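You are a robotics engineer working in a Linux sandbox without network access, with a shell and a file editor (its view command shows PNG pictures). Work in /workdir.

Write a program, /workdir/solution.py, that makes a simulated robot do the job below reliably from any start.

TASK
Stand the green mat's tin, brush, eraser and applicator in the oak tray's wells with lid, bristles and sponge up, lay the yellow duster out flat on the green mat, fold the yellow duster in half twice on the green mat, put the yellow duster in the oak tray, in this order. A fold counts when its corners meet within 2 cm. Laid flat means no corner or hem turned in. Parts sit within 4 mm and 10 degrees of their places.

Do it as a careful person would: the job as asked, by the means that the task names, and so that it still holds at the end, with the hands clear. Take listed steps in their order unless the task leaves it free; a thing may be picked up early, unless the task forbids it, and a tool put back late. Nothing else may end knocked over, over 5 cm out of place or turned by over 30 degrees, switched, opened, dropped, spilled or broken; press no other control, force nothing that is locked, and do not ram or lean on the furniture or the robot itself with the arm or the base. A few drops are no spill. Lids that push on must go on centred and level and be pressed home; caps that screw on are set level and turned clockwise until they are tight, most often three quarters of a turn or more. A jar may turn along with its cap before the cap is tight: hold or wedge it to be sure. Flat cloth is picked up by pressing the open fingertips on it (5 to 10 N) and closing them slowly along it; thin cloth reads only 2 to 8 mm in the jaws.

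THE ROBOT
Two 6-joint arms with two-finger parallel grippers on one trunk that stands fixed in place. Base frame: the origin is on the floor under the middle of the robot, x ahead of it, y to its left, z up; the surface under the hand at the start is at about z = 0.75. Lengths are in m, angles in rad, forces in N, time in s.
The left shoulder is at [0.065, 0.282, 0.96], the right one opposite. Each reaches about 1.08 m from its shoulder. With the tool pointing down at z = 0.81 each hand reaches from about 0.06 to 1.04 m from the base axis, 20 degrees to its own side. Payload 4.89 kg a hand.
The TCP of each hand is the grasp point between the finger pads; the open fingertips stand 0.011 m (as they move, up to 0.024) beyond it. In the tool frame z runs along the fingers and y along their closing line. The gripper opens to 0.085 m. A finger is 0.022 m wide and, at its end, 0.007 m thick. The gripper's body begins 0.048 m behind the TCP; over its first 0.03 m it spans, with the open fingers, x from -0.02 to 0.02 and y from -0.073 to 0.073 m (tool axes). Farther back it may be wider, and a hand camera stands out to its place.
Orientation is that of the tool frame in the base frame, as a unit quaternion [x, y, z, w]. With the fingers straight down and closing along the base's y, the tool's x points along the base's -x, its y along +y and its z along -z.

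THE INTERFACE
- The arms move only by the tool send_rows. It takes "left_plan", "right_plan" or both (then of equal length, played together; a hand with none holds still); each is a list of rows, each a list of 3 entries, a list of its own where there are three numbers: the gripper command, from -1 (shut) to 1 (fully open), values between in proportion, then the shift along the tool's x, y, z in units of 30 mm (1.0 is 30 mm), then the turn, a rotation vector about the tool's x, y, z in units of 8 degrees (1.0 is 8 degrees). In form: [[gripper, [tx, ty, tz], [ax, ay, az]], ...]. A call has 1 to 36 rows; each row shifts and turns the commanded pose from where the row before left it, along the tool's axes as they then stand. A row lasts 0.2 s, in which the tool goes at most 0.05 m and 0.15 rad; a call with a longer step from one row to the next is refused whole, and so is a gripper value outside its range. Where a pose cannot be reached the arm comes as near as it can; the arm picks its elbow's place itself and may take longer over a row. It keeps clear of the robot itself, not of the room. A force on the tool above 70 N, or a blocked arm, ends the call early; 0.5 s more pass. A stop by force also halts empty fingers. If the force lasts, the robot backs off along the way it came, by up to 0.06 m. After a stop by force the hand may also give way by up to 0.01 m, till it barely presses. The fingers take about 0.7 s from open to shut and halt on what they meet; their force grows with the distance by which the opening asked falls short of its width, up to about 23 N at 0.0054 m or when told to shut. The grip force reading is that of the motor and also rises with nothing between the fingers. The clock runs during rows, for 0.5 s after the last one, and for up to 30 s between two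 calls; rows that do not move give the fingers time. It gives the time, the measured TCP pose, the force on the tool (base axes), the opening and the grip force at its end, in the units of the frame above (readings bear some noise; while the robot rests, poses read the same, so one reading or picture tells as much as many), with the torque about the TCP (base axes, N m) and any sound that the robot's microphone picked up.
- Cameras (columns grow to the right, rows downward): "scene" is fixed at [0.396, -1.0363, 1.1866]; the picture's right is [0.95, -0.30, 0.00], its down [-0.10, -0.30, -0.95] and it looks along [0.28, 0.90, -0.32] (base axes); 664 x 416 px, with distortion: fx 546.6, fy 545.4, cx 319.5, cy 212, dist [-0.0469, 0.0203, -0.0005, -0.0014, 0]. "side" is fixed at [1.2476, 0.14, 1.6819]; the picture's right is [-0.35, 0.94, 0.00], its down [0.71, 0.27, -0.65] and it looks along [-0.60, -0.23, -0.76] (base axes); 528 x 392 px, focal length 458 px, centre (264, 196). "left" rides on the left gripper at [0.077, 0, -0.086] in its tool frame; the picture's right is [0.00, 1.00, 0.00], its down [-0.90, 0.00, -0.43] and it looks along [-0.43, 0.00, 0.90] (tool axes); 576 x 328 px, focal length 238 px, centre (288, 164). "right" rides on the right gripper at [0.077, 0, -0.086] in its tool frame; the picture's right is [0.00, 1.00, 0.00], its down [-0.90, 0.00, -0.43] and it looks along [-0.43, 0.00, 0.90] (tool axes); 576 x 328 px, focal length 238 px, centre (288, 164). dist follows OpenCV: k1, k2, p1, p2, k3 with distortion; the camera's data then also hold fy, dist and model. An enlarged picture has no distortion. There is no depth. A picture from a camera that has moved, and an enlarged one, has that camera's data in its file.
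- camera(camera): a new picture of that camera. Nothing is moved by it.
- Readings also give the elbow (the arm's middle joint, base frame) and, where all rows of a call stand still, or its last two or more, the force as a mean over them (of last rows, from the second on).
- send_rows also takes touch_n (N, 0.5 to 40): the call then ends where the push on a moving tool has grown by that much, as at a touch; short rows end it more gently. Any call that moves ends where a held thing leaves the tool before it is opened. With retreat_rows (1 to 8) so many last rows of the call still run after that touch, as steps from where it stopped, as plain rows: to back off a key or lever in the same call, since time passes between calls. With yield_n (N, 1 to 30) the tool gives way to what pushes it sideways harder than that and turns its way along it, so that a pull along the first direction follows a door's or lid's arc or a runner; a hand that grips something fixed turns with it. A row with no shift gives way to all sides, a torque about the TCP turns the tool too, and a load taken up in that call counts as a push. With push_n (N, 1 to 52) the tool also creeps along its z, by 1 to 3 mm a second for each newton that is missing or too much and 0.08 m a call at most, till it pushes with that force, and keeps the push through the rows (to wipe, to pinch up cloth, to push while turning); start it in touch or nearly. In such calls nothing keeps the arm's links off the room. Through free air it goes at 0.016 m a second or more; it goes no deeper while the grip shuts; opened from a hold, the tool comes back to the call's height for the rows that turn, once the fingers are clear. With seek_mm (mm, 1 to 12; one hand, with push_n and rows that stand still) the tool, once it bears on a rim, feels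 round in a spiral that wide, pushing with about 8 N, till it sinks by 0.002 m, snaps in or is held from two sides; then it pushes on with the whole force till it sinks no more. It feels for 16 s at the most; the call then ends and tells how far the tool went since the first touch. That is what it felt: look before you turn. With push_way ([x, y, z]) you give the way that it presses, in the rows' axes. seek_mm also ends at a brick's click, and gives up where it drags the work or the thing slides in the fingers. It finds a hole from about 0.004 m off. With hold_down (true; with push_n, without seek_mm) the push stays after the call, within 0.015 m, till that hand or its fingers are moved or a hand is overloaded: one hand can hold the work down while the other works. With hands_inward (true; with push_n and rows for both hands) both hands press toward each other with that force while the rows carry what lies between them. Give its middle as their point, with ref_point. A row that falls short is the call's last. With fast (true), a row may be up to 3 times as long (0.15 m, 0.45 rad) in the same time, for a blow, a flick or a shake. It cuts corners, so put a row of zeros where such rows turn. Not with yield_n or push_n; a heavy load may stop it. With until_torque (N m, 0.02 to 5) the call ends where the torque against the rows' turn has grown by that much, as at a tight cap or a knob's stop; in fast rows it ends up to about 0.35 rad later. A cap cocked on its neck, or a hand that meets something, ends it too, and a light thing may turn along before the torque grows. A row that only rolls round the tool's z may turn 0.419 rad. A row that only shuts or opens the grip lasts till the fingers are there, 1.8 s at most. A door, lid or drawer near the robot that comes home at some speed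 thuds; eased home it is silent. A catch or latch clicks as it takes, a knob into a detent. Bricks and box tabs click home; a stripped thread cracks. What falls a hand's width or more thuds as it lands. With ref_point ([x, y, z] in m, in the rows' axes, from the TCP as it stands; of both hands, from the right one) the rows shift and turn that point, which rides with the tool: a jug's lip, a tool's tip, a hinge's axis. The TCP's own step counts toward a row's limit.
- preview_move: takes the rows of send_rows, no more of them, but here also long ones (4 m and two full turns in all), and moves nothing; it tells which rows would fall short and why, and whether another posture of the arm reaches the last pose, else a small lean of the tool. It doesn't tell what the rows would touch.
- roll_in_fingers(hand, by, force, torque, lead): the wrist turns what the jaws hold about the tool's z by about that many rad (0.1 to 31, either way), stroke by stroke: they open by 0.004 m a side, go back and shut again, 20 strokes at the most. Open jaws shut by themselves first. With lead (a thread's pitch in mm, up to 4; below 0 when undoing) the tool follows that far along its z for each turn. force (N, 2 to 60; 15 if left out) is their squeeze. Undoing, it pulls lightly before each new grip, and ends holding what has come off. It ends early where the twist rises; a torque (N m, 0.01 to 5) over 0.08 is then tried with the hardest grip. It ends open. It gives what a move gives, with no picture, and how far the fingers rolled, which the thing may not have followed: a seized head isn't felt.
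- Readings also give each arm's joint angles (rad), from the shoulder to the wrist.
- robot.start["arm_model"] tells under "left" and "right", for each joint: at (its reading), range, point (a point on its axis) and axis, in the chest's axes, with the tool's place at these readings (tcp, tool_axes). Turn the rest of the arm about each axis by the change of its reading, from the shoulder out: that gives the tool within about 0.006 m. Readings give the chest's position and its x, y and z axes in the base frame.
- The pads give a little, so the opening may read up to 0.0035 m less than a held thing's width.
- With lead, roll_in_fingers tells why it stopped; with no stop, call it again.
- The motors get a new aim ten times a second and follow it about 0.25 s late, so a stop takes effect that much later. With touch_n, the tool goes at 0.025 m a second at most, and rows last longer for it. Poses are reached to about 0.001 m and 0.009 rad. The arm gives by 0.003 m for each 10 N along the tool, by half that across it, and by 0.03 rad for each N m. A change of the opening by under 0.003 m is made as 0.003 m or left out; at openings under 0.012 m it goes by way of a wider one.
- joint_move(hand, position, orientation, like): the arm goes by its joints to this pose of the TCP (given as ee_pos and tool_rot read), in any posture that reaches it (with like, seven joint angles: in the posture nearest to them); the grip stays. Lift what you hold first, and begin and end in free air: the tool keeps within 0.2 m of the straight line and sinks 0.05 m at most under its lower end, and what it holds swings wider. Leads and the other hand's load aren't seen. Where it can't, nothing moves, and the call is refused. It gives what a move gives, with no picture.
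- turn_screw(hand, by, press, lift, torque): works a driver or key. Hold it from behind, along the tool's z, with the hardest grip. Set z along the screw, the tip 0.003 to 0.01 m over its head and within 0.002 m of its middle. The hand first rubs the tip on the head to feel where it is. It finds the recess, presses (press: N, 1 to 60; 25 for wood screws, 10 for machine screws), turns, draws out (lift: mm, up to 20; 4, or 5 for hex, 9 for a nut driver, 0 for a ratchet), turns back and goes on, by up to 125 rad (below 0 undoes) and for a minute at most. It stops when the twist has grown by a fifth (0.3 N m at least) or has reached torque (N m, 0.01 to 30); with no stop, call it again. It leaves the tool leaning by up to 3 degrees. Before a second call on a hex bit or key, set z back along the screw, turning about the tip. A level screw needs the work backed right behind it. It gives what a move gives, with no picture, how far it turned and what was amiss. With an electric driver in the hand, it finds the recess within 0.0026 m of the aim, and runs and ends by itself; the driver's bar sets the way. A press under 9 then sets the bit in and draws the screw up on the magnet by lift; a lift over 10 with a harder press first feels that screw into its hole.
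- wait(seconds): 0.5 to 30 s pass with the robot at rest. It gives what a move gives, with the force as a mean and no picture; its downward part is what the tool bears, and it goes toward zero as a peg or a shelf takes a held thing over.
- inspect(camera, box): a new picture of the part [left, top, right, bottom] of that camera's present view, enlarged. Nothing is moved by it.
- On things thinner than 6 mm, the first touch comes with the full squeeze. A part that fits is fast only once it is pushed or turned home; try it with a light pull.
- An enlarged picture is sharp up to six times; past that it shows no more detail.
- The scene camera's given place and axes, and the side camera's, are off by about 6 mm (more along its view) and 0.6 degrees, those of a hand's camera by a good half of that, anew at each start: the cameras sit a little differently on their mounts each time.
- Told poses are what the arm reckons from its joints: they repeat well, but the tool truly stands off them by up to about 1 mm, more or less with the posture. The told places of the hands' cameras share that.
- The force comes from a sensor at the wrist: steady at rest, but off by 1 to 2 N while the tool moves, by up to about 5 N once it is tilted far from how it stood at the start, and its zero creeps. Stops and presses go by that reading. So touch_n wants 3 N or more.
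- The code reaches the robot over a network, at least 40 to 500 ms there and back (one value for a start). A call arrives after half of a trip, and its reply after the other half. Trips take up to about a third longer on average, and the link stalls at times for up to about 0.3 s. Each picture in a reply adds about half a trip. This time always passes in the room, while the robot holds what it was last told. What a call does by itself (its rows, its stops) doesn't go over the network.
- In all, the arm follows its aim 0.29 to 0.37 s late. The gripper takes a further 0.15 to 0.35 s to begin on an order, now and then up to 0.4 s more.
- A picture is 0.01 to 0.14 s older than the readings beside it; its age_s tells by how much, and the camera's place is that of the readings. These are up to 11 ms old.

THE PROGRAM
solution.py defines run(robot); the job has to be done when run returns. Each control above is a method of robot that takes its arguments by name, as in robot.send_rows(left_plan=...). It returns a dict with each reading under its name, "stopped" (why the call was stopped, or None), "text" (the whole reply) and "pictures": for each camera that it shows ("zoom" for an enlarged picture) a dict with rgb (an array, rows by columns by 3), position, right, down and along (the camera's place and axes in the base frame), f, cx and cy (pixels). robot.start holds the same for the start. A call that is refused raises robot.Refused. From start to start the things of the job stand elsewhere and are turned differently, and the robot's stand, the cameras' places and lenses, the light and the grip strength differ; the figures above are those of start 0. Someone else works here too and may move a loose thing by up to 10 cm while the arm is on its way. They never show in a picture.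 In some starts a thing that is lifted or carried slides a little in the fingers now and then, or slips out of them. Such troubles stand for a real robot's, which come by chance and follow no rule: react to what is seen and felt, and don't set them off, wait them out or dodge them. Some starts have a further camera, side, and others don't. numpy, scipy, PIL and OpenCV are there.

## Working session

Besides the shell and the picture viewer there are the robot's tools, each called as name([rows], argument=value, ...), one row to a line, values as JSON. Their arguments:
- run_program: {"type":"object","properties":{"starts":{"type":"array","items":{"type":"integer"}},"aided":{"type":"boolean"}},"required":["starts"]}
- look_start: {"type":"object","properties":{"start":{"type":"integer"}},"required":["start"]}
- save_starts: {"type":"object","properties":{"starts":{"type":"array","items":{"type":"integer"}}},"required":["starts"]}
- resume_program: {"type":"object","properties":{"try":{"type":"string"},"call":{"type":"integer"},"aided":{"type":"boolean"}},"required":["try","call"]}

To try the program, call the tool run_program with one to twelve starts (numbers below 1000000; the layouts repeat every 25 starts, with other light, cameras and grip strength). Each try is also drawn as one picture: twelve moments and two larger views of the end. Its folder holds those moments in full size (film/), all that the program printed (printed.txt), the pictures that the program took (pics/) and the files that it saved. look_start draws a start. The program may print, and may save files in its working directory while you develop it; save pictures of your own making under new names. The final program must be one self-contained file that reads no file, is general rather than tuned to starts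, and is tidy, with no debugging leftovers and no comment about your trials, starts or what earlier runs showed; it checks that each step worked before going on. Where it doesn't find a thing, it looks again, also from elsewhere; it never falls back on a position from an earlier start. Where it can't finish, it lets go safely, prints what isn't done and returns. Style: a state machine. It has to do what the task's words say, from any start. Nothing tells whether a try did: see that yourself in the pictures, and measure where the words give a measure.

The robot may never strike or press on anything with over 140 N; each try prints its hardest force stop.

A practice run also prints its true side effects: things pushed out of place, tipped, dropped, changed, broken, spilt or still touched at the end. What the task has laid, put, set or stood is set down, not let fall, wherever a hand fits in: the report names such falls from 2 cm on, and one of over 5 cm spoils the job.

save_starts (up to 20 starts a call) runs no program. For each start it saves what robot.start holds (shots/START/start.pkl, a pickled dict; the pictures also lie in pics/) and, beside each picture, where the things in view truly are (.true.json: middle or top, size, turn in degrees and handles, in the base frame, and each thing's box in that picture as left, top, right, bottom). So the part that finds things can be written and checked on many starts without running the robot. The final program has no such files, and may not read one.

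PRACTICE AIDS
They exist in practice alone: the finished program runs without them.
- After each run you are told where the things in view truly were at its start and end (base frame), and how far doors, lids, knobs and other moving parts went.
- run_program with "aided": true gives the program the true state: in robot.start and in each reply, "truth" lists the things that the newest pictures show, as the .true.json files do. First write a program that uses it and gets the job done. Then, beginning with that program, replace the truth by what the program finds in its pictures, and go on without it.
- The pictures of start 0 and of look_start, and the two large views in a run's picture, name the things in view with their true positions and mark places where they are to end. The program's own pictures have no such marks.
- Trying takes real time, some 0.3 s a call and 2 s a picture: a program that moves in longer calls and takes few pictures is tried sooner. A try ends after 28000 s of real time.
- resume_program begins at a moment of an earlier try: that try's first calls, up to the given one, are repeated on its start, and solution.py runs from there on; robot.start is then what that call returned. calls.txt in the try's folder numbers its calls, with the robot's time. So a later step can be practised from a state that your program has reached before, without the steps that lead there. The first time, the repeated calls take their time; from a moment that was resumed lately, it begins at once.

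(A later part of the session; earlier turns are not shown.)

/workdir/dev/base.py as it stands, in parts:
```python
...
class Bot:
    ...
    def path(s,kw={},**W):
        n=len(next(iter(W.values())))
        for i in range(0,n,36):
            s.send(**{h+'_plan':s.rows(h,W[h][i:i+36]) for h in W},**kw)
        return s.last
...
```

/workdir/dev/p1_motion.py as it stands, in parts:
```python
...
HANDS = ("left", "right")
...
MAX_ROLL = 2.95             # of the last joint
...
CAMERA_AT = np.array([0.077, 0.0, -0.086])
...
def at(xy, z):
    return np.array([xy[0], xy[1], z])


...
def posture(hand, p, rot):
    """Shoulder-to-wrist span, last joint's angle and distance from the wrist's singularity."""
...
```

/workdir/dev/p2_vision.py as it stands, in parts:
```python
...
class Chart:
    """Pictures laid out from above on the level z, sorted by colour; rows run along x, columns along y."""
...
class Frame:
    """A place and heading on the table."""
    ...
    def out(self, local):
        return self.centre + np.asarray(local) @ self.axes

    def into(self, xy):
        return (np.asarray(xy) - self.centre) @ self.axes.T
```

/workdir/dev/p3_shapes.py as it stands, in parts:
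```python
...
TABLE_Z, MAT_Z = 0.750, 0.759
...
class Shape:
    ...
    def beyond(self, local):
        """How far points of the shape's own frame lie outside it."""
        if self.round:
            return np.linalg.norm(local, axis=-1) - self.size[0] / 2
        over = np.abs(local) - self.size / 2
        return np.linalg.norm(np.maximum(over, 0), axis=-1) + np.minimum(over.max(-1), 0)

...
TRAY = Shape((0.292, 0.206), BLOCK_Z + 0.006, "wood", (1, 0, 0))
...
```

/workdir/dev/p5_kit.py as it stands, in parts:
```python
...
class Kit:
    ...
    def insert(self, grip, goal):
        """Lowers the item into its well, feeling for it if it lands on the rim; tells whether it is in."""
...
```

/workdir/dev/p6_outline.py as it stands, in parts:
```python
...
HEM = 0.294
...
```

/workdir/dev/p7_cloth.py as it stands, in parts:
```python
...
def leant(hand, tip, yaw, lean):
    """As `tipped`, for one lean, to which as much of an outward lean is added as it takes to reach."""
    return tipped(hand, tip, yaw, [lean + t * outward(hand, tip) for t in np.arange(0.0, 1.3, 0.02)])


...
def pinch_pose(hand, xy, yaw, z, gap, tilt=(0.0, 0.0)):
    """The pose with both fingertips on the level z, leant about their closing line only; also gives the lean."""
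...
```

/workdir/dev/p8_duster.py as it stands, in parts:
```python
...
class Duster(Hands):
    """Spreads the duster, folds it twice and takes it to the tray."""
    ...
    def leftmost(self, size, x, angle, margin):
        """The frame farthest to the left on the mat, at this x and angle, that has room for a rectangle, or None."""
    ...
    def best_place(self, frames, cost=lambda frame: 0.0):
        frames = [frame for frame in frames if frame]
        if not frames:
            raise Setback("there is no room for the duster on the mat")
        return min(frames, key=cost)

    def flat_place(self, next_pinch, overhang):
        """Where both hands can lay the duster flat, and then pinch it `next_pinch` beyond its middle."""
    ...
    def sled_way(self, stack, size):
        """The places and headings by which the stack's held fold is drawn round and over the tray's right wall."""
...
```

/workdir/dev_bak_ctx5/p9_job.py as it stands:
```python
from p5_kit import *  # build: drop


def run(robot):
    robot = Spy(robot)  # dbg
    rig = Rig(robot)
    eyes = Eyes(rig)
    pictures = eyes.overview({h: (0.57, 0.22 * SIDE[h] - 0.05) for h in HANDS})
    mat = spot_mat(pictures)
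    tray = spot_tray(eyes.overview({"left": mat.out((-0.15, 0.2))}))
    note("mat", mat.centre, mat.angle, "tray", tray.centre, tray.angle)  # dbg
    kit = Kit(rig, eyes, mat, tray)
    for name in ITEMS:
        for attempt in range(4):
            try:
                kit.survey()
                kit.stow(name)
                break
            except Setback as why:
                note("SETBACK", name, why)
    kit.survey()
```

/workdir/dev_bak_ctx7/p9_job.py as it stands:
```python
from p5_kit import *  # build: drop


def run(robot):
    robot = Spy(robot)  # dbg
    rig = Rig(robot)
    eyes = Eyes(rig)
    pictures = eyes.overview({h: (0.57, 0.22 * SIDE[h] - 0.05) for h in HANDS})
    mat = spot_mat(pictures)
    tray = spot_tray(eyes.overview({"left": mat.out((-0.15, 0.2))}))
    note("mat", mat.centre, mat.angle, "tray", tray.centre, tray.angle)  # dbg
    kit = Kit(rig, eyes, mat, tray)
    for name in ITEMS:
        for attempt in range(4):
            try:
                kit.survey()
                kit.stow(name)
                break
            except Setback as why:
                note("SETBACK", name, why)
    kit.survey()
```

```bash
cd /workdir/dev; cat p8_duster.py
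```

```text
from p7_cloth import *  # build: drop


# ---------------------------------------------------------------- laying out and folding the duster

# How far along the lay, how high and how far leant the fingertips go, from the laid cloth's middle.
DIAGONAL_LAY = ((0.12, 1.14, 0.0), (0.24, 1.02, 0.0), (0.24, 0.961, 0.0), (0.03, 0.797, 0.0), (0.0, 0.769, 0.0))
HEM_LAY = ((0.188, 1.05, 0.2), (0.188, 1.036, 0.2), (0.135, 1.007, 0.3), (-0.078, 0.800, 0.6), (-0.1215, 0.7746, 0.7))
FOLD_LAY = ((-0.128, 0.926, -0.1), (-0.128, 0.901, -0.1), (-0.080, 0.8765, -0.2), (0.033, 0.789, -0.5), (0.064, 0.7746, -0.7))
# The first fold's held end as it is lifted: how far forward, to the left, up and leant.
FLAG_LIFT = ((0.01, -0.03, 0.08, 0.5), (0.02, -0.07, 0.14, 0.35), (0.02, -0.08, 0.16, 0.25))
# The strip's held end: how far ahead of the end that rests, how high, and how far the right hand leans.
END_LAY = ((-0.06, 0.31, 0.4), (-0.15, 0.30, 0.4), (-0.15, 0.225, 0.4), (0.06, 0.22, 0.4),
           (0.125, 0.122, 0.4), (0.096, 0.108, 0.5), (0.056, 0.082, 0.6))
END_RETURN = ((0.022, 0.045, 0.7), (0.004, 0.018, 0.7))
SKEW = 0.3                  # of the right hand's clamp from the strip's length
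TRAIL = 0.07                # from the fingers that draw the folded duster to the point about which it swings
# How far past the compartment's middle and how high the fingertips draw it.
TRAY_LAY = ((-0.23, 0.779), (-0.135, 0.807), (-0.06, 0.807), (0.0, 0.802), (0.05, 0.785), (0.06, 0.776))


def lay_keys(frame, lay):
    return [(*frame.out((s, 0.0)), z, frame.angle, lean) for s, z, lean in lay]


def nearer_hand(xy):
    return min(HANDS, key=lambda hand: apart(xy, SHOULDER[hand][:2]))


class Duster(Hands):
    """Spreads the duster, folds it twice and takes it to the tray."""

    def __init__(self, rig, eyes, kit):
        super().__init__(rig, eyes, kit)
        self.place = None           # where it was last seen or laid
        self.outline = None
        self.floor = None           # a chart of the mat
        self.room = None            # and how far each of its cells is from what stands there

    # ---- looking

    def search(self):
        """Looks over the table for the duster, from one place after the other."""
        for spot in self.kit.mat.out([(-0.1, 0.45), (-0.1, -0.05), (-0.05, 0.2), (-0.1, -0.4), (-0.1, 0.7)]):
            pictures = self.eyes.overview({nearer_hand(spot): spot - (0.08, 0.0)})
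            blob = spot_duster(pictures, self.kit.tray, spot, 0.5, MAT_Z, 0.004)
            if blob:
                return blob.centre
        raise Setback("the duster was not found")

    def see(self, half, angle=0.0):
        """Looks straight down on the duster, expected within `half` of its last place; gives its outline."""
        blob = None
        for _ in range(4):
            if self.place is None:
                self.place = self.search()
            hand, z = nearer_hand(self.place), max(MAT_Z, min(FLOOR_Z, self.kit.level(self.place))) + 0.002
            yaws = [angle + SIDE[hand] * quarter * math.pi / 2 for quarter in (0, 1, -1)]
            picture = self.eyes.peer(hand, at(self.place, z), 0.03 + 2.3 * half, half, yaws)
            blob = spot_duster([picture], self.kit.tray, self.place, half + 0.08, z)
            self.place = blob.centre if blob else None
            if blob and blob.whole:
                break
            half = min(0.22, half + 0.04)
        if not blob:
            raise Setback("the duster was not found")
        self.outline = Outline(blob)
        return self.outline

    def square(self, side, angle, slack):
        """The frame, size and corners of the outline if it is a square with about this side, else None."""
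        frame, size, corners = self.outline.box(angle)
        note("box", frame.centre, math.degrees(frame.angle), size * 1000, "corners", (np.abs(corners) - size / 2) * 1000, "fill", self.outline.area / size.prod()); truth(self.rig, "box")  # dbg
        if (np.abs(size - side).max() < slack and (size / 2 - np.abs(corners)).max() < 0.004 + slack
                and abs(self.outline.area / size.prod() - 1) < 0.04):
            return frame, size, frame.out(corners)
        return None

    def on_mat(self, points):
        return MAT.beyond(self.kit.mat.into(points)).max() < 0

    # ---- choosing places

    def chart_mat(self):
        """Notes how much room there is on the mat; the tray is given twice the berth of other things."""
        mat = self.kit.mat
        pictures = self.eyes.overview({"left": mat.out((-0.2, 0.12)), "right": mat.out((-0.2, -0.23))})
        self.floor = chart = Chart(pictures, mat.out((0.0, -0.1)), 0.32, MAT_Z, 0.004)
        free = cv2.morphologyEx(np.uint8(chart.green | chart.yellow | ~chart.seen), cv2.MORPH_CLOSE, chart.disc(0.008))
        taken = (free == 0) & (MAT.beyond(mat.into(chart.xy)) < -0.012)
        self.room = np.minimum(ndimage.distance_transform_edt(~taken) * chart.cell, TRAY.beyond(self.kit.tray.into(chart.xy)) / 2)

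    def leftmost(self, size, x, angle, margin):
        """The frame farthest to the left on the mat, at this x and angle, that has room for a rectangle, or None."""
        mat, rim = self.kit.mat, Shape(size, MAT_Z, blunt=0.0).edge[::3, :2]
        inside = np.vstack([rim * share for share in (1.0, 0.75, 0.5, 0.25)])
        for y in np.arange(0.1, -0.25, -0.005):
            frame = Frame(mat.out((x, y)), mat.angle + angle)
            points = frame.out(inside)
            local = mat.into(points)
            if local[:, 1].min() > 0.02 - MAT.size[1] / 2 and self.floor.value(self.room, points[local[:, 0] > -0.27]).min() > margin:
                return frame
        return None

    def best_place(self, frames, cost=lambda frame: 0.0):
        frames = [frame for frame in frames if frame]
        if not frames:
            raise Setback("there is no room for the duster on the mat")
        return min(frames, key=cost)

    def flat_place(self, next_pinch, overhang):
        """Where both hands can lay the duster flat, and then pinch it `next_pinch` beyond its middle."""
        mat, pair = self.kit.mat, Pair(HEM / 2 - INSET, {hand: -math.pi / 2 for hand in HANDS})

        def cost(frame):
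            strain = max(strain for key in lay_keys(frame, HEM_LAY)[1::3] for _, strain in pair.poses(*key).values())
            lean = max(pinch_pose(hand, frame.out((next_pinch, SIDE[hand] * pair.half)), frame.angle + math.pi / 2, MAT_Z, 0.04)[1]
                       for hand in HANDS)
            return 3 * strain ** 6 + lean + 0.3 * abs(frame.angle - mat.angle) + 1.5 * abs(mat.into(frame.centre)[0] + 0.045)

        return self.best_place([self.leftmost((HEM, HEM), x + HEM / 2 * along(angle).sum() + 0.028 - MAT.size[0] / 2, angle, 0.025)
                                for angle in np.radians(np.arange(0, 41, 5)) for x in np.arange(-overhang, 0.05, 0.02)], cost)

    # ---- spreading

    def free_to_pinch(self, xy):
        local = self.kit.tray.into(xy)
        return TRAY.beyond(local) > 0.035 or np.abs(local - COMPARTMENT).max() < 0.055

    def pick_up(self, by_tip):
        """Pinches the duster by its sharpest tip, or else well inside its outline; gives the hand."""
        outline = self.see(0.17)
        tips = [tip for tip in outline.corners(0.012, 2.0).values() if self.free_to_pinch(tip.point)
                and self.kit.mat.into(tip.point)[0] > -MAT.size[0] / 2 - 0.02
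                and apart(tip.point, SHOULDER[nearer_hand(tip.point)][:2]) < 0.95]
        if by_tip and tips:
            tip = min(tips, key=lambda corner: corner.angle)
            place, yaw = tip.point + tip.inward * 0.014, heading(tip.inward)
        else:
            chart, depth = outline.blob.chart, ndimage.distance_transform_edt(outline.blob.mask)
            inner = chart.xy[::5, ::5][depth[::5, ::5] > min(25, 0.7 * depth.max())]
            place, yaw = min(inner, key=lambda xy: xy[0] + (not self.free_to_pinch(xy))), 0.0
        hand = "left" if apart(place, SHOULDER["left"][:2]) < 0.88 else nearer_hand(place)
        note("pick", hand, place, yaw); truth(self.rig, "heap")  # dbg
        if abs(wrap(yaw - heading(outward(hand, place)))) > 2.6:
            yaw += math.pi
        self.pinch({hand: (place, yaw)}, 0.032)
        return hand

    def lay_diagonal(self, holder):
        """Gets two opposite corners into the hands and lays the duster down as a triangle."""
        mat = self.kit.mat
        angle, twists = mat.angle + 0.38, {hand: -SIDE[hand] * math.pi / 2 for hand in HANDS}
        frame = Frame(mat.out((-0.185, 0.035)) - 0.19 * across(along(angle)), angle)
        keys = lay_keys(frame, DIAGONAL_LAY)
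        for _ in range(4):
            length = self.take_lowest(holder, mat.out((np.clip(0.76 - mat.centre[0], -0.11, 0.1), 0.04)))
            note("length", length)  # dbg
            self.shift([OTHER[holder]], 0.04 * UP)
            self.move({hand: [pose] for hand, (pose, _) in Pair(max(0.1, length / 2 - 0.02), twists).poses(*keys[0]).items()})
            self.holding(*HANDS)
            if length > 0.335:
                break
            self.rig.fingers([holder], [0.04])
            holder = OTHER[holder]
            self.eyes.travel({holder: self.rig.aim[holder]})
        else:
            raise Setback("no two opposite corners of the duster could be taken")
        pair = Pair(min(0.19, length / 2 + 0.007), twists)
        self.move({hand: [pose] for hand, (pose, _) in pair.poses(*keys[0]).items()}, 0.005, touch_n=4)
        truth(self.rig, "stretched")  # dbg
        self.sweep(pair, keys, 0.015)
        self.place = frame.out((0.08, 0.0))
        self.rig.fingers(HANDS, [0.025])
        self.move({h: [(self.rig.aim[h][0] + at(SIDE[h] * 0.03 * frame.axes[1], rise), self.rig.aim[h][1]) for rise in (0.01, 0.06)]
                   for h in HANDS}, 0.015)

    def twists(self, grips, angle, frame):
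        """Each hand's yaw from the held hem's heading: one that its wrist allows throughout, camera on the high side."""
        def demerit(hand, twist):
            pose, lean = pinch_pose(hand, grips[hand], angle + twist, MAT_Z, 0.04)
            pair = Pair(HEM / 2 - INSET, {h: twist for h in HANDS})
            rolls = [posture(hand, *pose)[1]] + [posture(hand, *pair.poses(*key)[hand][0])[1] for key in lay_keys(frame, HEM_LAY)]
            return 10 * (max(np.abs(np.unwrap(rolls))) > MAX_ROLL) - pose[1][2, 0] + 0.02 * max(np.abs(rolls))
        return {hand: min((-math.pi / 2, math.pi / 2), key=lambda twist: demerit(hand, twist)) for hand in HANDS}

    def lift_and_lay(self, grips, gap, drift, frame, lay, twists=None):
        """Pinches the cloth at each hand's place, lifts it clear and lays it down in a frame."""
        angle = frame.angle + wrap(heading(-across(grips["left"] - grips["right"])) - frame.angle)
        twists = twists or self.twists(grips, angle, frame)
        self.pinch({hand: (grips[hand], angle + twists[hand]) for hand in HANDS}, gap)
        tips = [self.tips(hand) for hand in HANDS]
        pair = Pair(apart(*tips) / 2 + 0.001, twists)
        middle, keys = (tips[0] + tips[1])[:2] / 2, lay_keys(frame, lay)
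        top = keys[0][2] + 0.015
        self.sweep(pair, [(*middle, MAT_Z + 0.01, angle, 0.0), (*(middle + drift), MAT_Z + 0.6 * (top - MAT_Z), angle, 0.0),
                          (*(middle + drift), top, angle, 0.0), (*keys[0][:2], top, *keys[0][3:]), keys[0]], 0.025)
        self.rig.robot.wait(seconds=1)
        truth(self.rig, "hang")  # dbg
        self.sweep(pair, keys, 0.015)
        self.place = frame.centre

    def hem_grips(self, right, left):
        """Where the hands pinch a hem's two corners, and the way from the hem into the cloth."""
        way = unit(left.point - right.point)
        inward = across(way)
        ends = [right.point + way * INSET + inward * 0.0205, left.point - way * INSET + inward * 0.0205]
        if way @ self.kit.mat.out((-0.5, 1.0)) - way @ self.kit.mat.centre < 0:
            ends.reverse()
        return {"right": ends[0], "left": ends[1]}, inward

    def best_hem(self):
        """The flaw, grips and inward way of the best hem that both hands can pinch, or None."""
        options = []
        for flaw, *corners in self.outline.hems():
            grips, inward = self.hem_grips(*corners)
            lean = max(pinch_pose(hand, grips[hand], heading(across(inward)), MAT_Z, 0.04)[1] for hand in HANDS)
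            note("hem", flaw, lean, grips["left"], grips["right"], inward)  # dbg
            if lean < 0.6 and all(self.free_to_pinch(xy) and self.kit.mat.into(xy)[0] > -0.235 for xy in grips.values()):
                options.append((flaw + 0.02 * lean + 0.012 * inward[0], (flaw, grips, inward)))
        return min(options, key=lambda option: option[0])[1] if options else None

    def lay_by_hem(self, flaw, grips, inward):
        """Lays the duster out by a hem: flat on the mat by a clean far one, else so that the far one is in reach next."""
        clean = flaw < 0.025 and inward @ across(grips["left"] - grips["right"]) > 0
        frame = self.flat_place(0.0, 0.0) if clean else self.flat_place(HEM / 2 - 0.02, 0.1)
        note("lay", clean, self.kit.mat.into(frame.centre), math.degrees(frame.angle))  # dbg
        self.lift_and_lay(grips, 0.032, inward * 0.09, frame, HEM_LAY)
        self.slide_out({hand: frame.axes[0] for hand in HANDS})
        return frame.angle

    def smooth(self, corner, inward):
        """Lays a curled corner down with a slanting stroke outward."""
        hand = nearer_hand(corner)
        ahead = heading(outward(hand, corner))
        self.stroke(hand, ahead + wrap(heading(inward) - ahead, math.pi),
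                    [at(corner + inside * inward, height) for inside, height in ((0.04, 0.028), (0.02, 0.009), (0.01, 0.004))])

    # ---- folding

    def fold_across(self, corners):
        """Lifts the flat duster by the middles of its side hems, so that it hangs in two halves, and lays it down.

        The strip then runs away from the robot, and the left hand keeps hold of its near end; gives its heading.
        """
        right, left = corners[:2].mean(0), corners[2:].mean(0)
        inset = 0.012 * unit(left - right)
        x = max(-0.04, 0.73 - self.kit.mat.centre[0])
        strip = self.best_place(self.leftmost((HEM, HEM / 2), x, angle, 0.04) for angle in (-0.2, 0.0, -0.4))
        note("strip", self.kit.mat.into(strip.centre), strip.angle)  # dbg
        self.lift_and_lay({"right": right + inset, "left": left - inset}, 0.04, np.zeros(2),
                          Frame(strip.centre, strip.angle + math.pi / 2), FOLD_LAY, {hand: -math.pi / 2 for hand in HANDS})
        self.slide_out({"right": -strip.axes[1]})
        truth(self.rig, "strip")  # dbg
        return strip.angle

    def take_double_corner(self, angle):
        """Lifts the first fold's held end until the two corners beside it hang free, and clamps these."""
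        rig, held = self.rig, Frame(self.tips("left")[:2], angle)
        lift = [leant("left", at(held.out((x, y)), MAT_Z + z), angle, -lean * held.axes[1])[0] for x, y, z, lean in FLAG_LIFT]
        clamp = at(held.out(np.add(FLAG_LIFT[-1][:2], (-0.024, 0.005))), MAT_Z + FLAG_LIFT[-1][2] - 0.11)
        before, rot = self.reach_under(clamp, angle, 0.08, 0.5)
        aside = at(-0.12 * held.axes[1], 0.12)
        rig.play(rig.route({"right": [(rig.aim["right"][0] + aside, rig.aim["right"][1]), (before + aside, rot),
                                      (before + 0.06 * UP, rot), (before, rot)]}), {"right": [OPEN]})
        self.move({"left": lift + lift[-1:] * 3}, 0.015)
        note("flag", self.tips("left"), clamp); self.eyes.look("right"); truth(rig, "flag")  # dbg
        self.move({"right": [self.reach_under(clamp, angle, 0.0, 0.5)] * 2}, 0.02)
        rig.fingers(["right"], [0.0])
        note("clamp", self.tips("right"), rig.gap("right")); self.eyes.look("right"); truth(rig, "clamp")  # dbg
        self.holding(*HANDS)

    def carry_end(self, end, width, keys):
        """Moves the strip's held end through keys, which count from the frame of the end that rests."""
        ways = {hand: [] for hand in HANDS}
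        for forward, height, lean in keys:
            left = at(end.out((forward + 0.012, min(0.132 - width / 2, width / 2 - 0.012))), MAT_Z + height)
            right = at(end.out((forward + 0.026, 0.009 - width / 2)), MAT_Z + height)
            ways["left"].append(leant("left", left, end.angle, -0.7 * end.axes[1])[0])
            ways["right"].append(leant("right", right, end.angle + math.pi / 2 - SKEW, lean * along(end.angle - SKEW))[0])
        self.move(ways, 0.015)
        self.holding(*HANDS)

    def resting_end(self, end):
        """The frame and the width of the strip's end that lies on the mat, near the frame `end`."""
        z = MAT_Z + 0.003
        blob = spot_duster([self.eyes.look("left", at(end.centre, z), 0.11)], self.kit.tray, end.centre, 0.16, z)
        corners = [corner.point for corner in Outline(blob).corners(0.02, 2.2).values()] if blob else []
        expected = end.out([(0.0, -HEM / 4), (0.0, HEM / 4)])
        right, left = (min([*corners, end.centre], key=lambda corner: apart(corner, place)) for place in expected)
        note("resting", right, left, end.into(right) * 1000, end.into(left) * 1000, apart(right, left))  # dbg
        if max(apart(right, expected[0]), apart(left, expected[1])) > 0.045 or abs(apart(right, left) - HEM / 2) > 0.02:
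            raise Setback("the strip's end did not come to lie straight")
        return Frame((right + left) / 2, heading(-across(left - right))), apart(right, left)

    def fold_along(self):
        """Lifts the strip, combs its free end over the table's edge, lays half of it down and brings the held end back."""
        spot = self.best_place([self.leftmost((HEM / 2 + 0.04, HEM / 2), -0.1, 0.0, 0.045)])
        end = Frame(spot.out((-HEM / 4, 0.0)), spot.angle)
        self.carry_end(end, HEM / 2, END_LAY[:2])
        self.rig.robot.wait(seconds=1)
        truth(self.rig, "hang")  # dbg
        self.carry_end(end, HEM / 2, END_LAY[2:])
        self.place = spot.centre
        truth(self.rig, "hover")  # dbg
        end, width = self.resting_end(end)
        self.carry_end(end, width, END_RETURN)
        note("down", self.tips("left"), self.tips("right")); truth(self.rig, "down")  # dbg
        self.slide_out({"left": -end.axes[1], "right": along(end.angle - SKEW)})
        self.place = end.out((HEM / 4, 0.0))
        return end.angle

    def draw_taut(self, stack, size):
        """Draws the slack of the second fold out of the top layer, toward its free corner."""
        place = stack.out((0.03, 0.022) - size / 2)
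        self.stroke("right", stack.angle - math.pi / 2, [at(place + 0.01 * stack.axes[0], 0.035), at(place, 0.005)], -0.01 * stack.axes[0])

    # ---- putting away

    def sled_way(self, stack, size):
        """The places and headings by which the stack's held fold is drawn round and over the tray's right wall."""
        lane = Frame(self.kit.tray.out(COMPARTMENT), self.kit.tray.angle + math.pi / 2)
        start = stack.out((size[0] / 2 - BITE - TRAIL, 0.0))
        ahead = lane.into(start)[1] / -(stack.axes[0] @ lane.axes[1])
        bend, straight = start + ahead * stack.axes[0], lane.out((-0.195, 0.0))
        ease = bend - min(ahead, 1.3 * apart(bend, straight)) * stack.axes[0]
        trail = [(start, stack.axes[0])]
        trail += [((1 - t) ** 2 * ease + 2 * t * (1 - t) * bend + t * t * straight, unit((1 - t) * (bend - ease) + t * (straight - bend)))
                  for t in np.linspace(0, 1, 9)]
        trail += [(lane.out((s - TRAIL, 0.0)), lane.axes[0]) for s, _ in TRAY_LAY[2:]]
        tips = [xy + TRAIL * way for xy, way in trail]
        return [(at(tip, np.interp(lane.into(tip)[0], *zip(*TRAY_LAY))), heading(way)) for tip, (_, way) in zip(tips, trail)]

    def put_away(self, stack, size):
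        """Pinches the stack by its second fold and draws it into the tray, low enough that it never hangs."""
        way, fold = self.sled_way(stack, size), stack.out((size[0] / 2, 0.0))
        options = []
        for hand in HANDS:
            for twist in (-math.pi / 2, math.pi / 2):
                poses, strains = zip(*[leant(hand, tip, angle + twist, np.zeros(2)) for tip, angle in way])
                rolls = np.unwrap([posture(hand, *pose)[1] for pose in poses])
                lowest = min((p + rot @ CAMERA_AT)[2] for p, rot in poses[-4:])
                options.append((10 * (np.abs(rolls).max() > MAX_ROLL) + max(strains) + 10 * max(0.0, 0.865 - lowest)
                                + pinch_pose(hand, fold, stack.angle + twist, MAT_Z, 0.04)[1] / 2, hand, twist, poses))
        note("sled", [(o[0], o[1], o[2]) for o in options])  # dbg
        _, hand, twist, poses = min(options, key=lambda option: option[0])
        self.pinch_fold(hand, fold, -stack.axes[0], stack.angle + twist)
        truth(self.rig, "pinched")  # dbg
        self.place = None
        self.move({hand: poses}, 0.012)
        truth(self.rig, "in")  # dbg
        self.holding(hand)
        self.rig.fingers([hand], [0.02])
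        self.shift([hand], at(0.005 * along(way[-1][1]), 0.03), at(0.005 * along(way[-1][1]), 0.08))
        self.place = self.kit.tray.out(COMPARTMENT)

    def let_go(self):
        """Sets down on the mat whatever the hands hold of the duster, and opens them."""
        rig, mat = self.rig, self.kit.mat
        holders = sorted(filter(self.holds, HANDS), key=lambda hand: -self.tips(hand)[2])
        if holders and self.tips(holders[0])[2] > MAT_Z + 0.06:
            hand = holders[0]
            rig.fingers([OTHER[hand]], [0.04])
            self.eyes.travel({hand: rig.aim[hand]})
            yaw, top = heading(outward(hand, mat.centre)), at(self.tips(hand), max(1.2, self.tips(hand)[2]))
            way = [top] + [at(mat.out(xy), z) for xy, z in (((0.0, -0.08), 1.2), ((0.0, -0.08), 1.05), ((-0.17, -0.03), MAT_Z + 0.02))]
            rig.go(hand, *[leant(hand, tip, yaw, np.zeros(2))[0] for tip in way], step=0.025)
            self.place = mat.out((-0.06, -0.06))
        rig.fingers(HANDS, [0.04])
        rig.play(rig.route({hand: [(rig.aim[hand][0] + 0.06 * UP, rig.aim[hand][1])] for hand in HANDS}, 0.02))
```

```bash
cd /workdir/dev; cat p9_job.py dbg.py build.py; cat show.py off.py offc.py rs.py
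```

```text
from p8_duster import *  # build: drop


# ---------------------------------------------------------------- the job

class Job:
    """The job as a state machine: each state does one step, checks it, and gives the state that comes next."""

    def __init__(self, robot):
        self.rig = Rig(robot)
        self.eyes = Eyes(self.rig)
        self.kit = self.duster = None
        self.visits = {}
        self.shape = None           # the duster's frame, size and corners, when it lies square
        self.heading = 0.0          # of the duster's edges, as last laid
        self.lays = 0               # since it last hung by a corner
        self.undone = ["the kit is not in its wells", "the duster is not laid flat",
                       "the duster is not folded twice", "the duster is not in the tray"]
        self.reached = 0
        # For each state: how often it may be tried, and the state that follows a setback in it.
        self.rules = {
            self.survey: (6, self.survey),
            self.stow: (20, self.stow),
            self.check_kit: (6, self.check_kit),
            self.prepare: (4, self.prepare),
            self.spread: (9, self.spread),
            self.lay_out: (24, self.lay_out),
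            self.smooth: (10, self.lay_out),
            self.fold: (5, self.lay_out),
            self.put_away: (6, self.find_stack),
            self.find_stack: (6, self.spread),
            self.check_tray: (8, self.spread),
            self.finish: (3, self.finish),
        }

    def run(self):
        state = self.survey
        while state:
            limit, fallback = self.rules[state]
            self.visits[state] = self.visits.get(state, 0) + 1
            if self.visits[state] > limit:
                break
            note("STATE", state.__name__)  # dbg
            try:
                state = state()
            except (Setback, self.rig.robot.Refused) as why:
                print(f"{state.__name__}: {why}")
                note("SETBACK", why); self.duster and truth(self.rig, "setback")  # dbg
                self.free_hands()
                state = fallback
        self.eyes.rest()
        for part in self.undone[self.reached:]:
            print("Not done:", part)

    def free_hands(self):
        if self.duster:
            self.duster.let_go()

    def survey(self):
        """Finds the mat and the tray, each time from other places."""
        shift = np.array([(0.0, 0.0), (0.06, -0.1), (0.06, 0.1)][(self.visits[self.survey] - 1) % 3])
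        mat = spot_mat(self.eyes.overview({hand: shift + (0.57, 0.22 * SIDE[hand] - 0.05) for hand in HANDS}))
        tray = mat and spot_tray(self.eyes.overview({"left": mat.out(shift + (-0.15, 0.2))}))
        if not tray:
            raise Setback("the mat and the tray were not both found")
        note("mat", mat.centre, mat.angle, "tray", tray.centre, tray.angle)  # dbg
        self.kit = Kit(self.rig, self.eyes, mat, tray)
        return self.stow

    def stow(self):
        name = next(name for name in ITEMS if name not in self.kit.stowed)
        self.kit.survey()
        self.kit.stow(name)
        return self.stow if len(self.kit.stowed) < len(ITEMS) else self.check_kit

    def check_kit(self):
        self.reached = 1
        return self.prepare

    def prepare(self):
        """Gets both cameras and the chart of the mat ready for the duster."""
        for hand in HANDS:
            self.kit.calibrate(hand)
        self.duster = Duster(self.rig, self.eyes, self.kit)
        self.duster.chart_mat()
        import pickle; pickle.dump((self.eyes.error, self.eyes.balance, {h: self.rig.robot.start["pictures"][h] for h in HANDS}, (self.kit.mat.centre, self.kit.mat.angle), (self.kit.tray.centre, self.kit.tray.angle), self.duster.floor.rgb, self.duster.room), open("state.pkl", "wb"))  # dbg
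        return self.spread

    def spread(self):
        """Opens the duster out in the air and lays it down as a triangle."""
        self.reached, self.lays, self.heading = 1, 0, self.kit.mat.angle
        self.duster.lay_diagonal(self.duster.pick_up(by_tip=self.visits[self.spread] % 3 > 0))
        return self.lay_out

    def lay_out(self):
        """Lays the duster out by a hem, unless it lies flat on the mat already."""
        duster, self.reached = self.duster, 1
        duster.see(0.2, self.heading)
        self.shape = duster.square(HEM, self.kit.mat.angle + 0.3, 0.016)
        if self.shape and duster.on_mat(self.shape[2]) and self.lays:
            return self.smooth
        return self.lay_again()

    def lay_again(self):
        hem = self.duster.best_hem()
        if hem is None or self.lays >= 5:
            return self.spread
        self.lays += 1
        self.heading = self.duster.lay_by_hem(*hem)
        return self.lay_out

    def smooth(self):
        """Presses the corners down and checks that no corner or hem is turned in."""
        duster, (frame, _, corners) = self.duster, self.shape
        for corner in corners:
            duster.smooth(corner, unit(frame.centre - corner))
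        duster.see(0.18, frame.angle)
        self.shape = duster.square(HEM, frame.angle, 0.009)
        if not self.shape or not duster.on_mat(self.shape[2]):
            return self.lay_again()
        self.reached = 2
        return self.fold

    def fold(self):
        duster, self.lays = self.duster, 0
        duster.take_double_corner(duster.fold_across(self.shape[2]))
        angle = duster.fold_along()
        duster.see(0.11, angle)
        self.shape = duster.square(HEM / 2, angle, 0.02)
        if not self.shape:
            return self.spread
        duster.draw_taut(*self.shape[:2])
        return self.find_stack

    def find_stack(self):
        """Checks that the duster lies folded on the mat."""
        duster = self.duster
        duster.see(0.1, self.kit.mat.angle)
        self.shape = duster.square(HEM / 2, self.kit.mat.angle, 0.016)
        if not self.shape or not duster.on_mat(self.shape[2]):
            return self.spread
        self.reached = 3
        return self.put_away

    def put_away(self):
        self.kit.refit_tray("left")
        self.duster.put_away(*self.shape[:2])
        return self.check_tray

    def check_tray(self):
        duster = self.duster
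        duster.see(0.11, self.kit.tray.angle)
        self.shape = duster.square(HEM / 2, self.kit.tray.angle, 0.018)
        if not self.shape:
            return self.spread
        return self.finish

    def finish(self):
        self.reached = 4
        return None


def run(robot):
    robot = Spy(robot)  # dbg
    Job(robot).run()
import json, time, numpy as np, cv2, os
class Spy:
    """logs calls"""
    def __init__(s,robot):
        s._r=robot; s.start=robot.start; s.Refused=robot.Refused; s.n=0; s.f=open('log.txt','w'); s.truth={}; s.t0=time.time(); s._note(robot.start); s.time=robot.start.get('time',0)
    def _note(s,r):
        for t in r.get('truth',[]) or []:
            if 'centre' in t: s.truth[t['name']]=t
        s.time=r.get('time',getattr(s,'time',0))
    def __getattr__(s,name):
        fn=getattr(s._r,name)
        def call(**kw):
            s.n+=1; t=time.time()
            r=fn(**kw); s._note(r)
            short={k:(len(v) if k.endswith('_plan') else v) for k,v in kw.items()}
            keys=[k for k in r if k not in('text','truth','pictures') and not any(x in k for x in('elbow','chest','allow','torque','tool_rot','angles'))]
            s.f.write(f'{s.n} {name} {short} real={time.time()-t:.1f} '+' '.join(f'{k}={r[k]}' for k in keys)+'\n'); s.f.flush()
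            return r
        return call
    def thing(s,name):
        return next(t for n,t in s.truth.items() if name in n)
def cl(rig,tag,cam='side'):
    r=rig.robot.camera(camera=cam); t=rig.robot.thing('duster')
    print('%s [call %d t=%.0f]'%(tag,rig.robot.n,rig.robot.time), t['own_corners'],t['lies_open'],t['top_z'],'gaps',rig.gap('left'),rig.gap('right'))
    return np.array(t['own_corners'])
SPY=[None]
_init=Spy.__init__
def _reg(s,robot): _init(s,robot); SPY[0]=s
Spy.__init__=_reg
def _fmt(v):
    if isinstance(v,(float,np.floating)): return '%.4g'%v if abs(v)<100 else '%.1f'%v
    if isinstance(v,(np.ndarray,list,tuple)): return '['+' '.join(_fmt(x) for x in v)+']'
    return str(v)
def note(*a):
    s=SPY[0]; line=(f'{s.n} t={s.time:.0f} ' if s else '')+' '.join(_fmt(v) for v in a)
    if s: open('notes.txt','a').write(line+'\n')
    else: print(line)
def truth(rig,tag):
    sp=rig.robot
    if not any('duster' in n for n in sp.truth): return
    r=sp.camera(camera='scene'); t=sp.thing('duster'); C=np.array(t['own_corners'])
    d=lambda i,j:np.linalg.norm(C[i]-C[j])*1000
    note('   TRUTH',tag,np.round(C*1000).astype(int).tolist(),'open',t['lies_open'],'top',t['top_z'],'d01 12 23 30 02 13',[int(round(d(*k))) for k in((0,1),(1,2),(2,3),(3,0),(0,2),(1,3))])
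    return C
import sys,glob,re
final='final' in sys.argv
out=''
for f in sorted(glob.glob('/workdir/dev/p[0-9]*.py')):
    if 'p9' in f and len(sys.argv)>1 and not final: f='/workdir/dev/'+sys.argv[1]
    lines=[l for l in open(f) if '# build: drop' not in l and not(final and '# dbg' in l)]
    out+='\n\n'+''.join(lines).strip('\n')+'\n'
out=out.lstrip('\n')
if not final: out='import sys; sys.path.insert(0,"/workdir/dev")\nfrom dbg import *\n'+out
open('/workdir/solution.py','w').write(out); compile(out,'solution.py','exec'); print(len(out.splitlines()),'lines')
"""show.py RUN FROM [kinds] [cols width]: montage of a run's pictures from call FROM on"""
import sys,glob,subprocess
run=glob.glob(f'/workdir/runs/{sys.argv[1]}*')[0]; first=sys.argv[2].split('-'); lo=int(first[0]); hi=int(first[1]) if len(first)>1 else 9999
kinds=(sys.argv[3] if len(sys.argv)>3 else 'zoom,left,right').split(',')
fs=[f for f in sorted(glob.glob(run+'/pics/*.png'),key=lambda f:int(f.split('/')[-1].split('_')[0])) if lo<=int(f.split('/')[-1].split('_')[0])<=hi and f[:-4].split('_')[-1] in kinds]
subprocess.run(['python3','/workdir/dev/mont.py',*(sys.argv[4:6] or ['3','500']),*fs])
import json,cv2,numpy as np,glob,sys,time
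np.set_printoptions(suppress=True,linewidth=170)
def data(f):
    c=json.load(open(f[:-4]+'.json')); c['rgb']=cv2.imread(f)[:,:,::-1].copy(); return c
def pics(run,pat='*'): return sorted(f for f in glob.glob(f'/workdir/runs/{run}/pics/{pat}.png'))
def show(ims,cols=3,w=520):
    out=[]
    for im in ims:
        im=np.clip(im,0,255).astype(np.uint8)
        if im.ndim==2: im=np.dstack([im]*3)
        out.append(cv2.resize(im,(w,int(w*im.shape[0]/im.shape[1])),interpolation=cv2.INTER_AREA))
    H=max(i.shape[0] for i in out); out=[np.vstack([i,np.zeros((H-i.shape[0],w,3),np.uint8)]) for i in out]
    while len(out)%cols: out.append(out[0]*0)
    cv2.imwrite('/tmp/m.png',np.vstack([np.hstack(out[k:k+cols]) for k in range(0,len(out),cols)])[:,:,::-1])
def truth(s):
    T={}
    for f in glob.glob(f'/workdir/shots/{s%25}/pics/*.true.json'):
        for t in json.load(open(f))['things']:
            if 'centre' in t: T[t['name']]=t
            elif t['name']=='oak tray' and 'top' in t: T['m']=np.array(t['top'][:2])-[.108,.215]
    return T
KEYS=dict(tin='red dubbin tin',brush='goat-hair buffing brush',eraser='suede eraser',applicator='sponge-tipped applicator')
from off import *
from p8_duster import *
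import pickle,subprocess
def state(run): return pickle.load(open(f'/workdir/runs/{run}/state.pkl','rb'))
def picat(run,call,hand=None,st=None):
    L=[l.split() for l in open(f'/workdir/runs/{run}/log.txt') if l.split()[1] in('camera','inspect')]
    fs=sorted([f for f in glob.glob(f'/workdir/runs/{run}/pics/*.png') if '/000_' not in f],key=lambda f:int(f.split('/')[-1].split('_')[0]))[-len(L):]
    k=max(i for i,l in enumerate(L) if int(l[0])<=call and 'scene' not in l[3])
    h='left' if 'left' in L[k][3] else 'right'; s=state(st or run)
    return Picture(data(fs[k]),s[0][h],s[1][h])
def draw(o,marks=(),txt=''):
    ch=o.blob.chart; im=np.ascontiguousarray(np.clip(ch.rgb,0,255).astype(np.uint8))
    ix=lambda p:tuple(int(round(v)) for v in ((np.array(p)-ch.origin)/ch.cell)[::-1])
    for p in o.line[::2]: im[ix(p)[::-1]]=(255,0,0)
    for p,t in marks: cv2.circle(im,ix(p),3,(0,255,255),1); cv2.putText(im,t,ix(p),0,0.4,(255,255,255))
    cv2.putText(im,txt,(3,15),0,0.5,(255,0,255),1)
    return im
import pickle
def resume(robot,run,G,held=()):
    """G: the program's globals"""
    from dbg import Spy
    st=pickle.load(open(f'/workdir/runs/{run}/state.pkl','rb'))
    pickle.dump(st,open('state.pkl','wb'))
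    robot=Spy(robot); robot.start=dict(robot.start); robot.start['pictures']=st[2]
    rig=G['Rig'](robot)
    for h in held: rig.asked[h]=0
    eyes=G['Eyes'](rig); eyes.error,eyes.balance=st[0],st[1]
    kit=G['Kit'](rig,eyes,G['Frame'](*st[3]),G['Frame'](*st[4]))
    d=G['Duster'](rig,eyes,kit)
    d.floor=G['Chart']([],kit.mat.out((0.0,-0.1)),0.32,0.759,0.004); d.room=st[6]
    d.place=kit.mat.out((-0.1,-0.1))
    return d
def pop():
    """next job from dev/queue (one python literal per line)"""
    L=open('/workdir/dev/queue').read().splitlines()
    open('/workdir/dev/queue','w').write('\n'.join(L[1:]))
    return eval(L[0])
```

```bash
cd /workdir/dev; cat > /tmp/t1.py <<'EOF'
import sys; sys.path.insert(0,'/workdir/dev')
import builtins
from dbg import note
builtins.note=note; builtins.truth=lambda *a:None
from p9_job import *
class K: pass
for m in [(.7,-.19),(.85,-.09),(.85,-.14),(.85,-.19),(.85,-.29),(.7,-.14),(.75,-.24),(.75,-.09),(.8,-.14),(.8,-.24),(.75,-.29)]:
    kit=K(); kit.mat=Frame(m,0.0); kit.tray=Frame(np.add(m,(.062,.215)),0.0)
    d=Duster(None,None,kit)
    d.floor=chart=Chart([],kit.mat.out((0.0,-0.1)),0.32,MAT_Z,0.004)
    taken=np.abs(chart.xy-kit.mat.out((-.158,.098))).max(-1)<.027
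    d.room=np.minimum(ndimage.distance_transform_edt(~taken)*chart.cell,TRAY.beyond(kit.tray.into(chart.xy))/2)
    f=d.flat_place(0,0); g=d.flat_place(HEM/2-.02,.1)
    x = max(-0.04, 0.73 - kit.mat.centre[0])
    strip = d.best_place(d.leftmost((HEM, HEM / 2), x, angle, 0.04) for angle in (-0.2, 0.0, -0.4))
    spot = d.best_place([d.leftmost((HEM / 2 + 0.04, HEM / 2), -0.1, 0.0, 0.045)])
    stack=Frame(spot.centre+(.012,0),0.0); size=np.array([.15,.15])
    way=d.sled_way(stack,size); fold=stack.out((size[0]/2,0))
    options=[]
    for hand in HANDS:
        for twist in (-math.pi / 2, math.pi / 2):
            poses, strains = zip(*[leant(hand, tip, angle + twist, np.zeros(2)) for tip, angle in way])
            rolls = np.unwrap([posture(hand, *pose)[1] for pose in poses])
            lowest = min((p + rot @ CAMERA_AT)[2] for p, rot in poses[-4:])
            options.append((round(10 * (np.abs(rolls).max() > MAX_ROLL) + max(strains) + 10 * max(0.0, 0.865 - lowest)
                                + pinch_pose(hand, fold, stack.angle + twist, MAT_Z, 0.04)[1] / 2,2), hand, round(twist,1),round(max(strains),2),round(lowest,3)))
    print(m,'flat',kit.mat.into(f.centre).round(3),round(math.degrees(f.angle)),'rough',kit.mat.into(g.centre).round(3),round(math.degrees(g.angle)),'strip',kit.mat.into(strip.centre).round(3),strip.angle,'spot',kit.mat.into(spot.centre).round(3))
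    print('   ',sorted(options)[:3])
for t,a in way: print((t-at(m,0)).round(3),round(a,2))
EOF
python3 /tmp/t1.py
```

```text
(0.7, -0.19) flat [-0.045 -0.105] 0 rough [-0.053 -0.1  ] 5 strip [ 0.03 -0.07] -0.2 spot [-0.1   -0.055]
    [(np.float64(0.0), 'right', -1.6, 0.0, np.float64(0.886)), (np.float64(0.0), 'right', 1.6, 0.0, np.float64(0.886)), (np.float64(0.32), 'left', -1.6, 0.28, np.float64(0.886))]
(0.85, -0.09) flat [-0.045 -0.105] 0 rough [-0.133 -0.105] 5 strip [-0.04 -0.07] -0.2 spot [-0.1   -0.055]
    [(np.float64(0.79), 'left', -1.6, 0.58, np.float64(0.878)), (np.float64(1.0), 'right', 1.6, 1.0, np.float64(0.869)), (np.float64(2.19), 'right', -1.6, 1.0, np.float64(0.746))]
(0.85, -0.14) flat [-0.033 -0.1  ] 5 rough [-0.097 -0.135] 25 strip [-0.04 -0.07] -0.2 spot [-0.1   -0.055]
    [(np.float64(0.54), 'right', 1.6, 0.54, np.float64(0.902)), (np.float64(1.01), 'right', -1.6, 0.54, np.float64(0.818)), (np.float64(1.33), 'left', -1.6, 1.0, np.float64(0.875))]
(0.85, -0.19) flat [ 0.003 -0.135] 25 rough [-0.097 -0.135] 25 strip [-0.04 -0.07] -0.2 spot [-0.1   -0.055]
    [(np.float64(0.42), 'right', 1.6, 0.42, np.float64(0.905)), (np.float64(0.71), 'right', -1.6, 0.42, np.float64(0.836)), (np.float64(1.45), 'left', -1.6, 1.0, np.float64(0.869))]
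(0.85, -0.29) flat [-0.033 -0.1  ] 5 rough [-0.097 -0.135] 25 strip [-0.04 -0.07] -0.2 spot [-0.1   -0.055]
    [(np.float64(0.31), 'right', -1.6, 0.25, np.float64(0.858)), (np.float64(1.61), 'left', -1.6, 1.0, np.float64(0.849)), (np.float64(10.25), 'right', 1.6, 0.25, np.float64(0.902))]
(0.7, -0.14) flat [-0.045 -0.105] 0 rough [-0.045 -0.105] 0 strip [ 0.03 -0.07] -0.2 spot [-0.1   -0.055]
    [(np.float64(0.08), 'right', -1.6, 0.08, np.float64(0.879)), (np.float64(0.08), 'right', 1.6, 0.08, np.float64(0.892)), (np.float64(0.18), 'left', -1.6, 0.18, np.float64(0.886))]
(0.75, -0.24) flat [-0.045 -0.105] 0 rough [-0.097 -0.135] 25 strip [-0.02 -0.07] -0.2 spot [-0.1   -0.055]
    [(np.float64(0.05), 'right', -1.6, 0.05, np.float64(0.882)), (np.float64(0.86), 'left', -1.6, 0.62, np.float64(0.886)), (np.float64(10.05), 'right', 1.6, 0.05, np.float64(0.89))]
(0.75, -0.09) flat [-0.045 -0.105] 0 rough [-0.065 -0.105] 0 strip [-0.02 -0.07] -0.2 spot [-0.1   -0.055]
    [(np.float64(0.22), 'left', -1.6, 0.22, np.float64(0.886)), (np.float64(0.31), 'right', 1.6, 0.31, np.float64(0.901)), (np.float64(0.42), 'right', -1.6, 0.31, np.float64(0.853))]
(0.8, -0.14) flat [-0.045 -0.105] 0 rough [-0.113 -0.1  ] 5 strip [-0.04 -0.07] -0.2 spot [-0.1   -0.055]
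    [(np.float64(0.34), 'right', 1.6, 0.34, np.float64(0.903)), (np.float64(0.51), 'right', -1.6, 0.34, np.float64(0.848)), (np.float64(0.64), 'left', -1.6, 0.48, np.float64(0.886))]
(0.8, -0.24) flat [ 0.003 -0.135] 25 rough [-0.097 -0.135] 25 strip [-0.04 -0.07] -0.2 spot [-0.1   -0.055]
    [(np.float64(0.17), 'right', -1.6, 0.17, np.float64(0.868)), (np.float64(1.42), 'left', -1.6, 1.0, np.float64(0.878)), (np.float64(10.17), 'right', 1.6, 0.17, np.float64(0.898))]
(0.75, -0.29) flat [-0.033 -0.1  ] 5 rough [-0.097 -0.135] 25 strip [-0.02 -0.07] -0.2 spot [-0.1   -0.055]
    [(np.float64(0.0), 'right', -1.6, 0.0, np.float64(0.886)), (np.float64(1.39), 'left', -1.6, 1.0, np.float64(0.885)), (np.float64(10.0), 'right', 1.6, 0.0, np.float64(0.886))]
[-0.047 -0.055  0.779] 0.0
[ 0.081 -0.055  0.779] 0.0
[ 0.103 -0.046  0.779] 0.11
[ 0.121 -0.033  0.779] 0.25
[ 0.133 -0.015  0.779] 0.43
[0.139 0.006 0.785] 0.66
[0.137 0.029 0.792] 0.91
[0.13  0.051 0.799] 1.16
[0.119 0.071 0.804] 1.39
[0.108 0.09  0.807] 1.57
[0.108 0.155 0.807] 1.57
[0.108 0.215 0.802] 1.57
[0.108 0.265 0.785] 1.57
[0.108 0.275 0.776] 1.57
```

```bash
cd /workdir/dev; python3 build.py
```

```text
1660 lines
```

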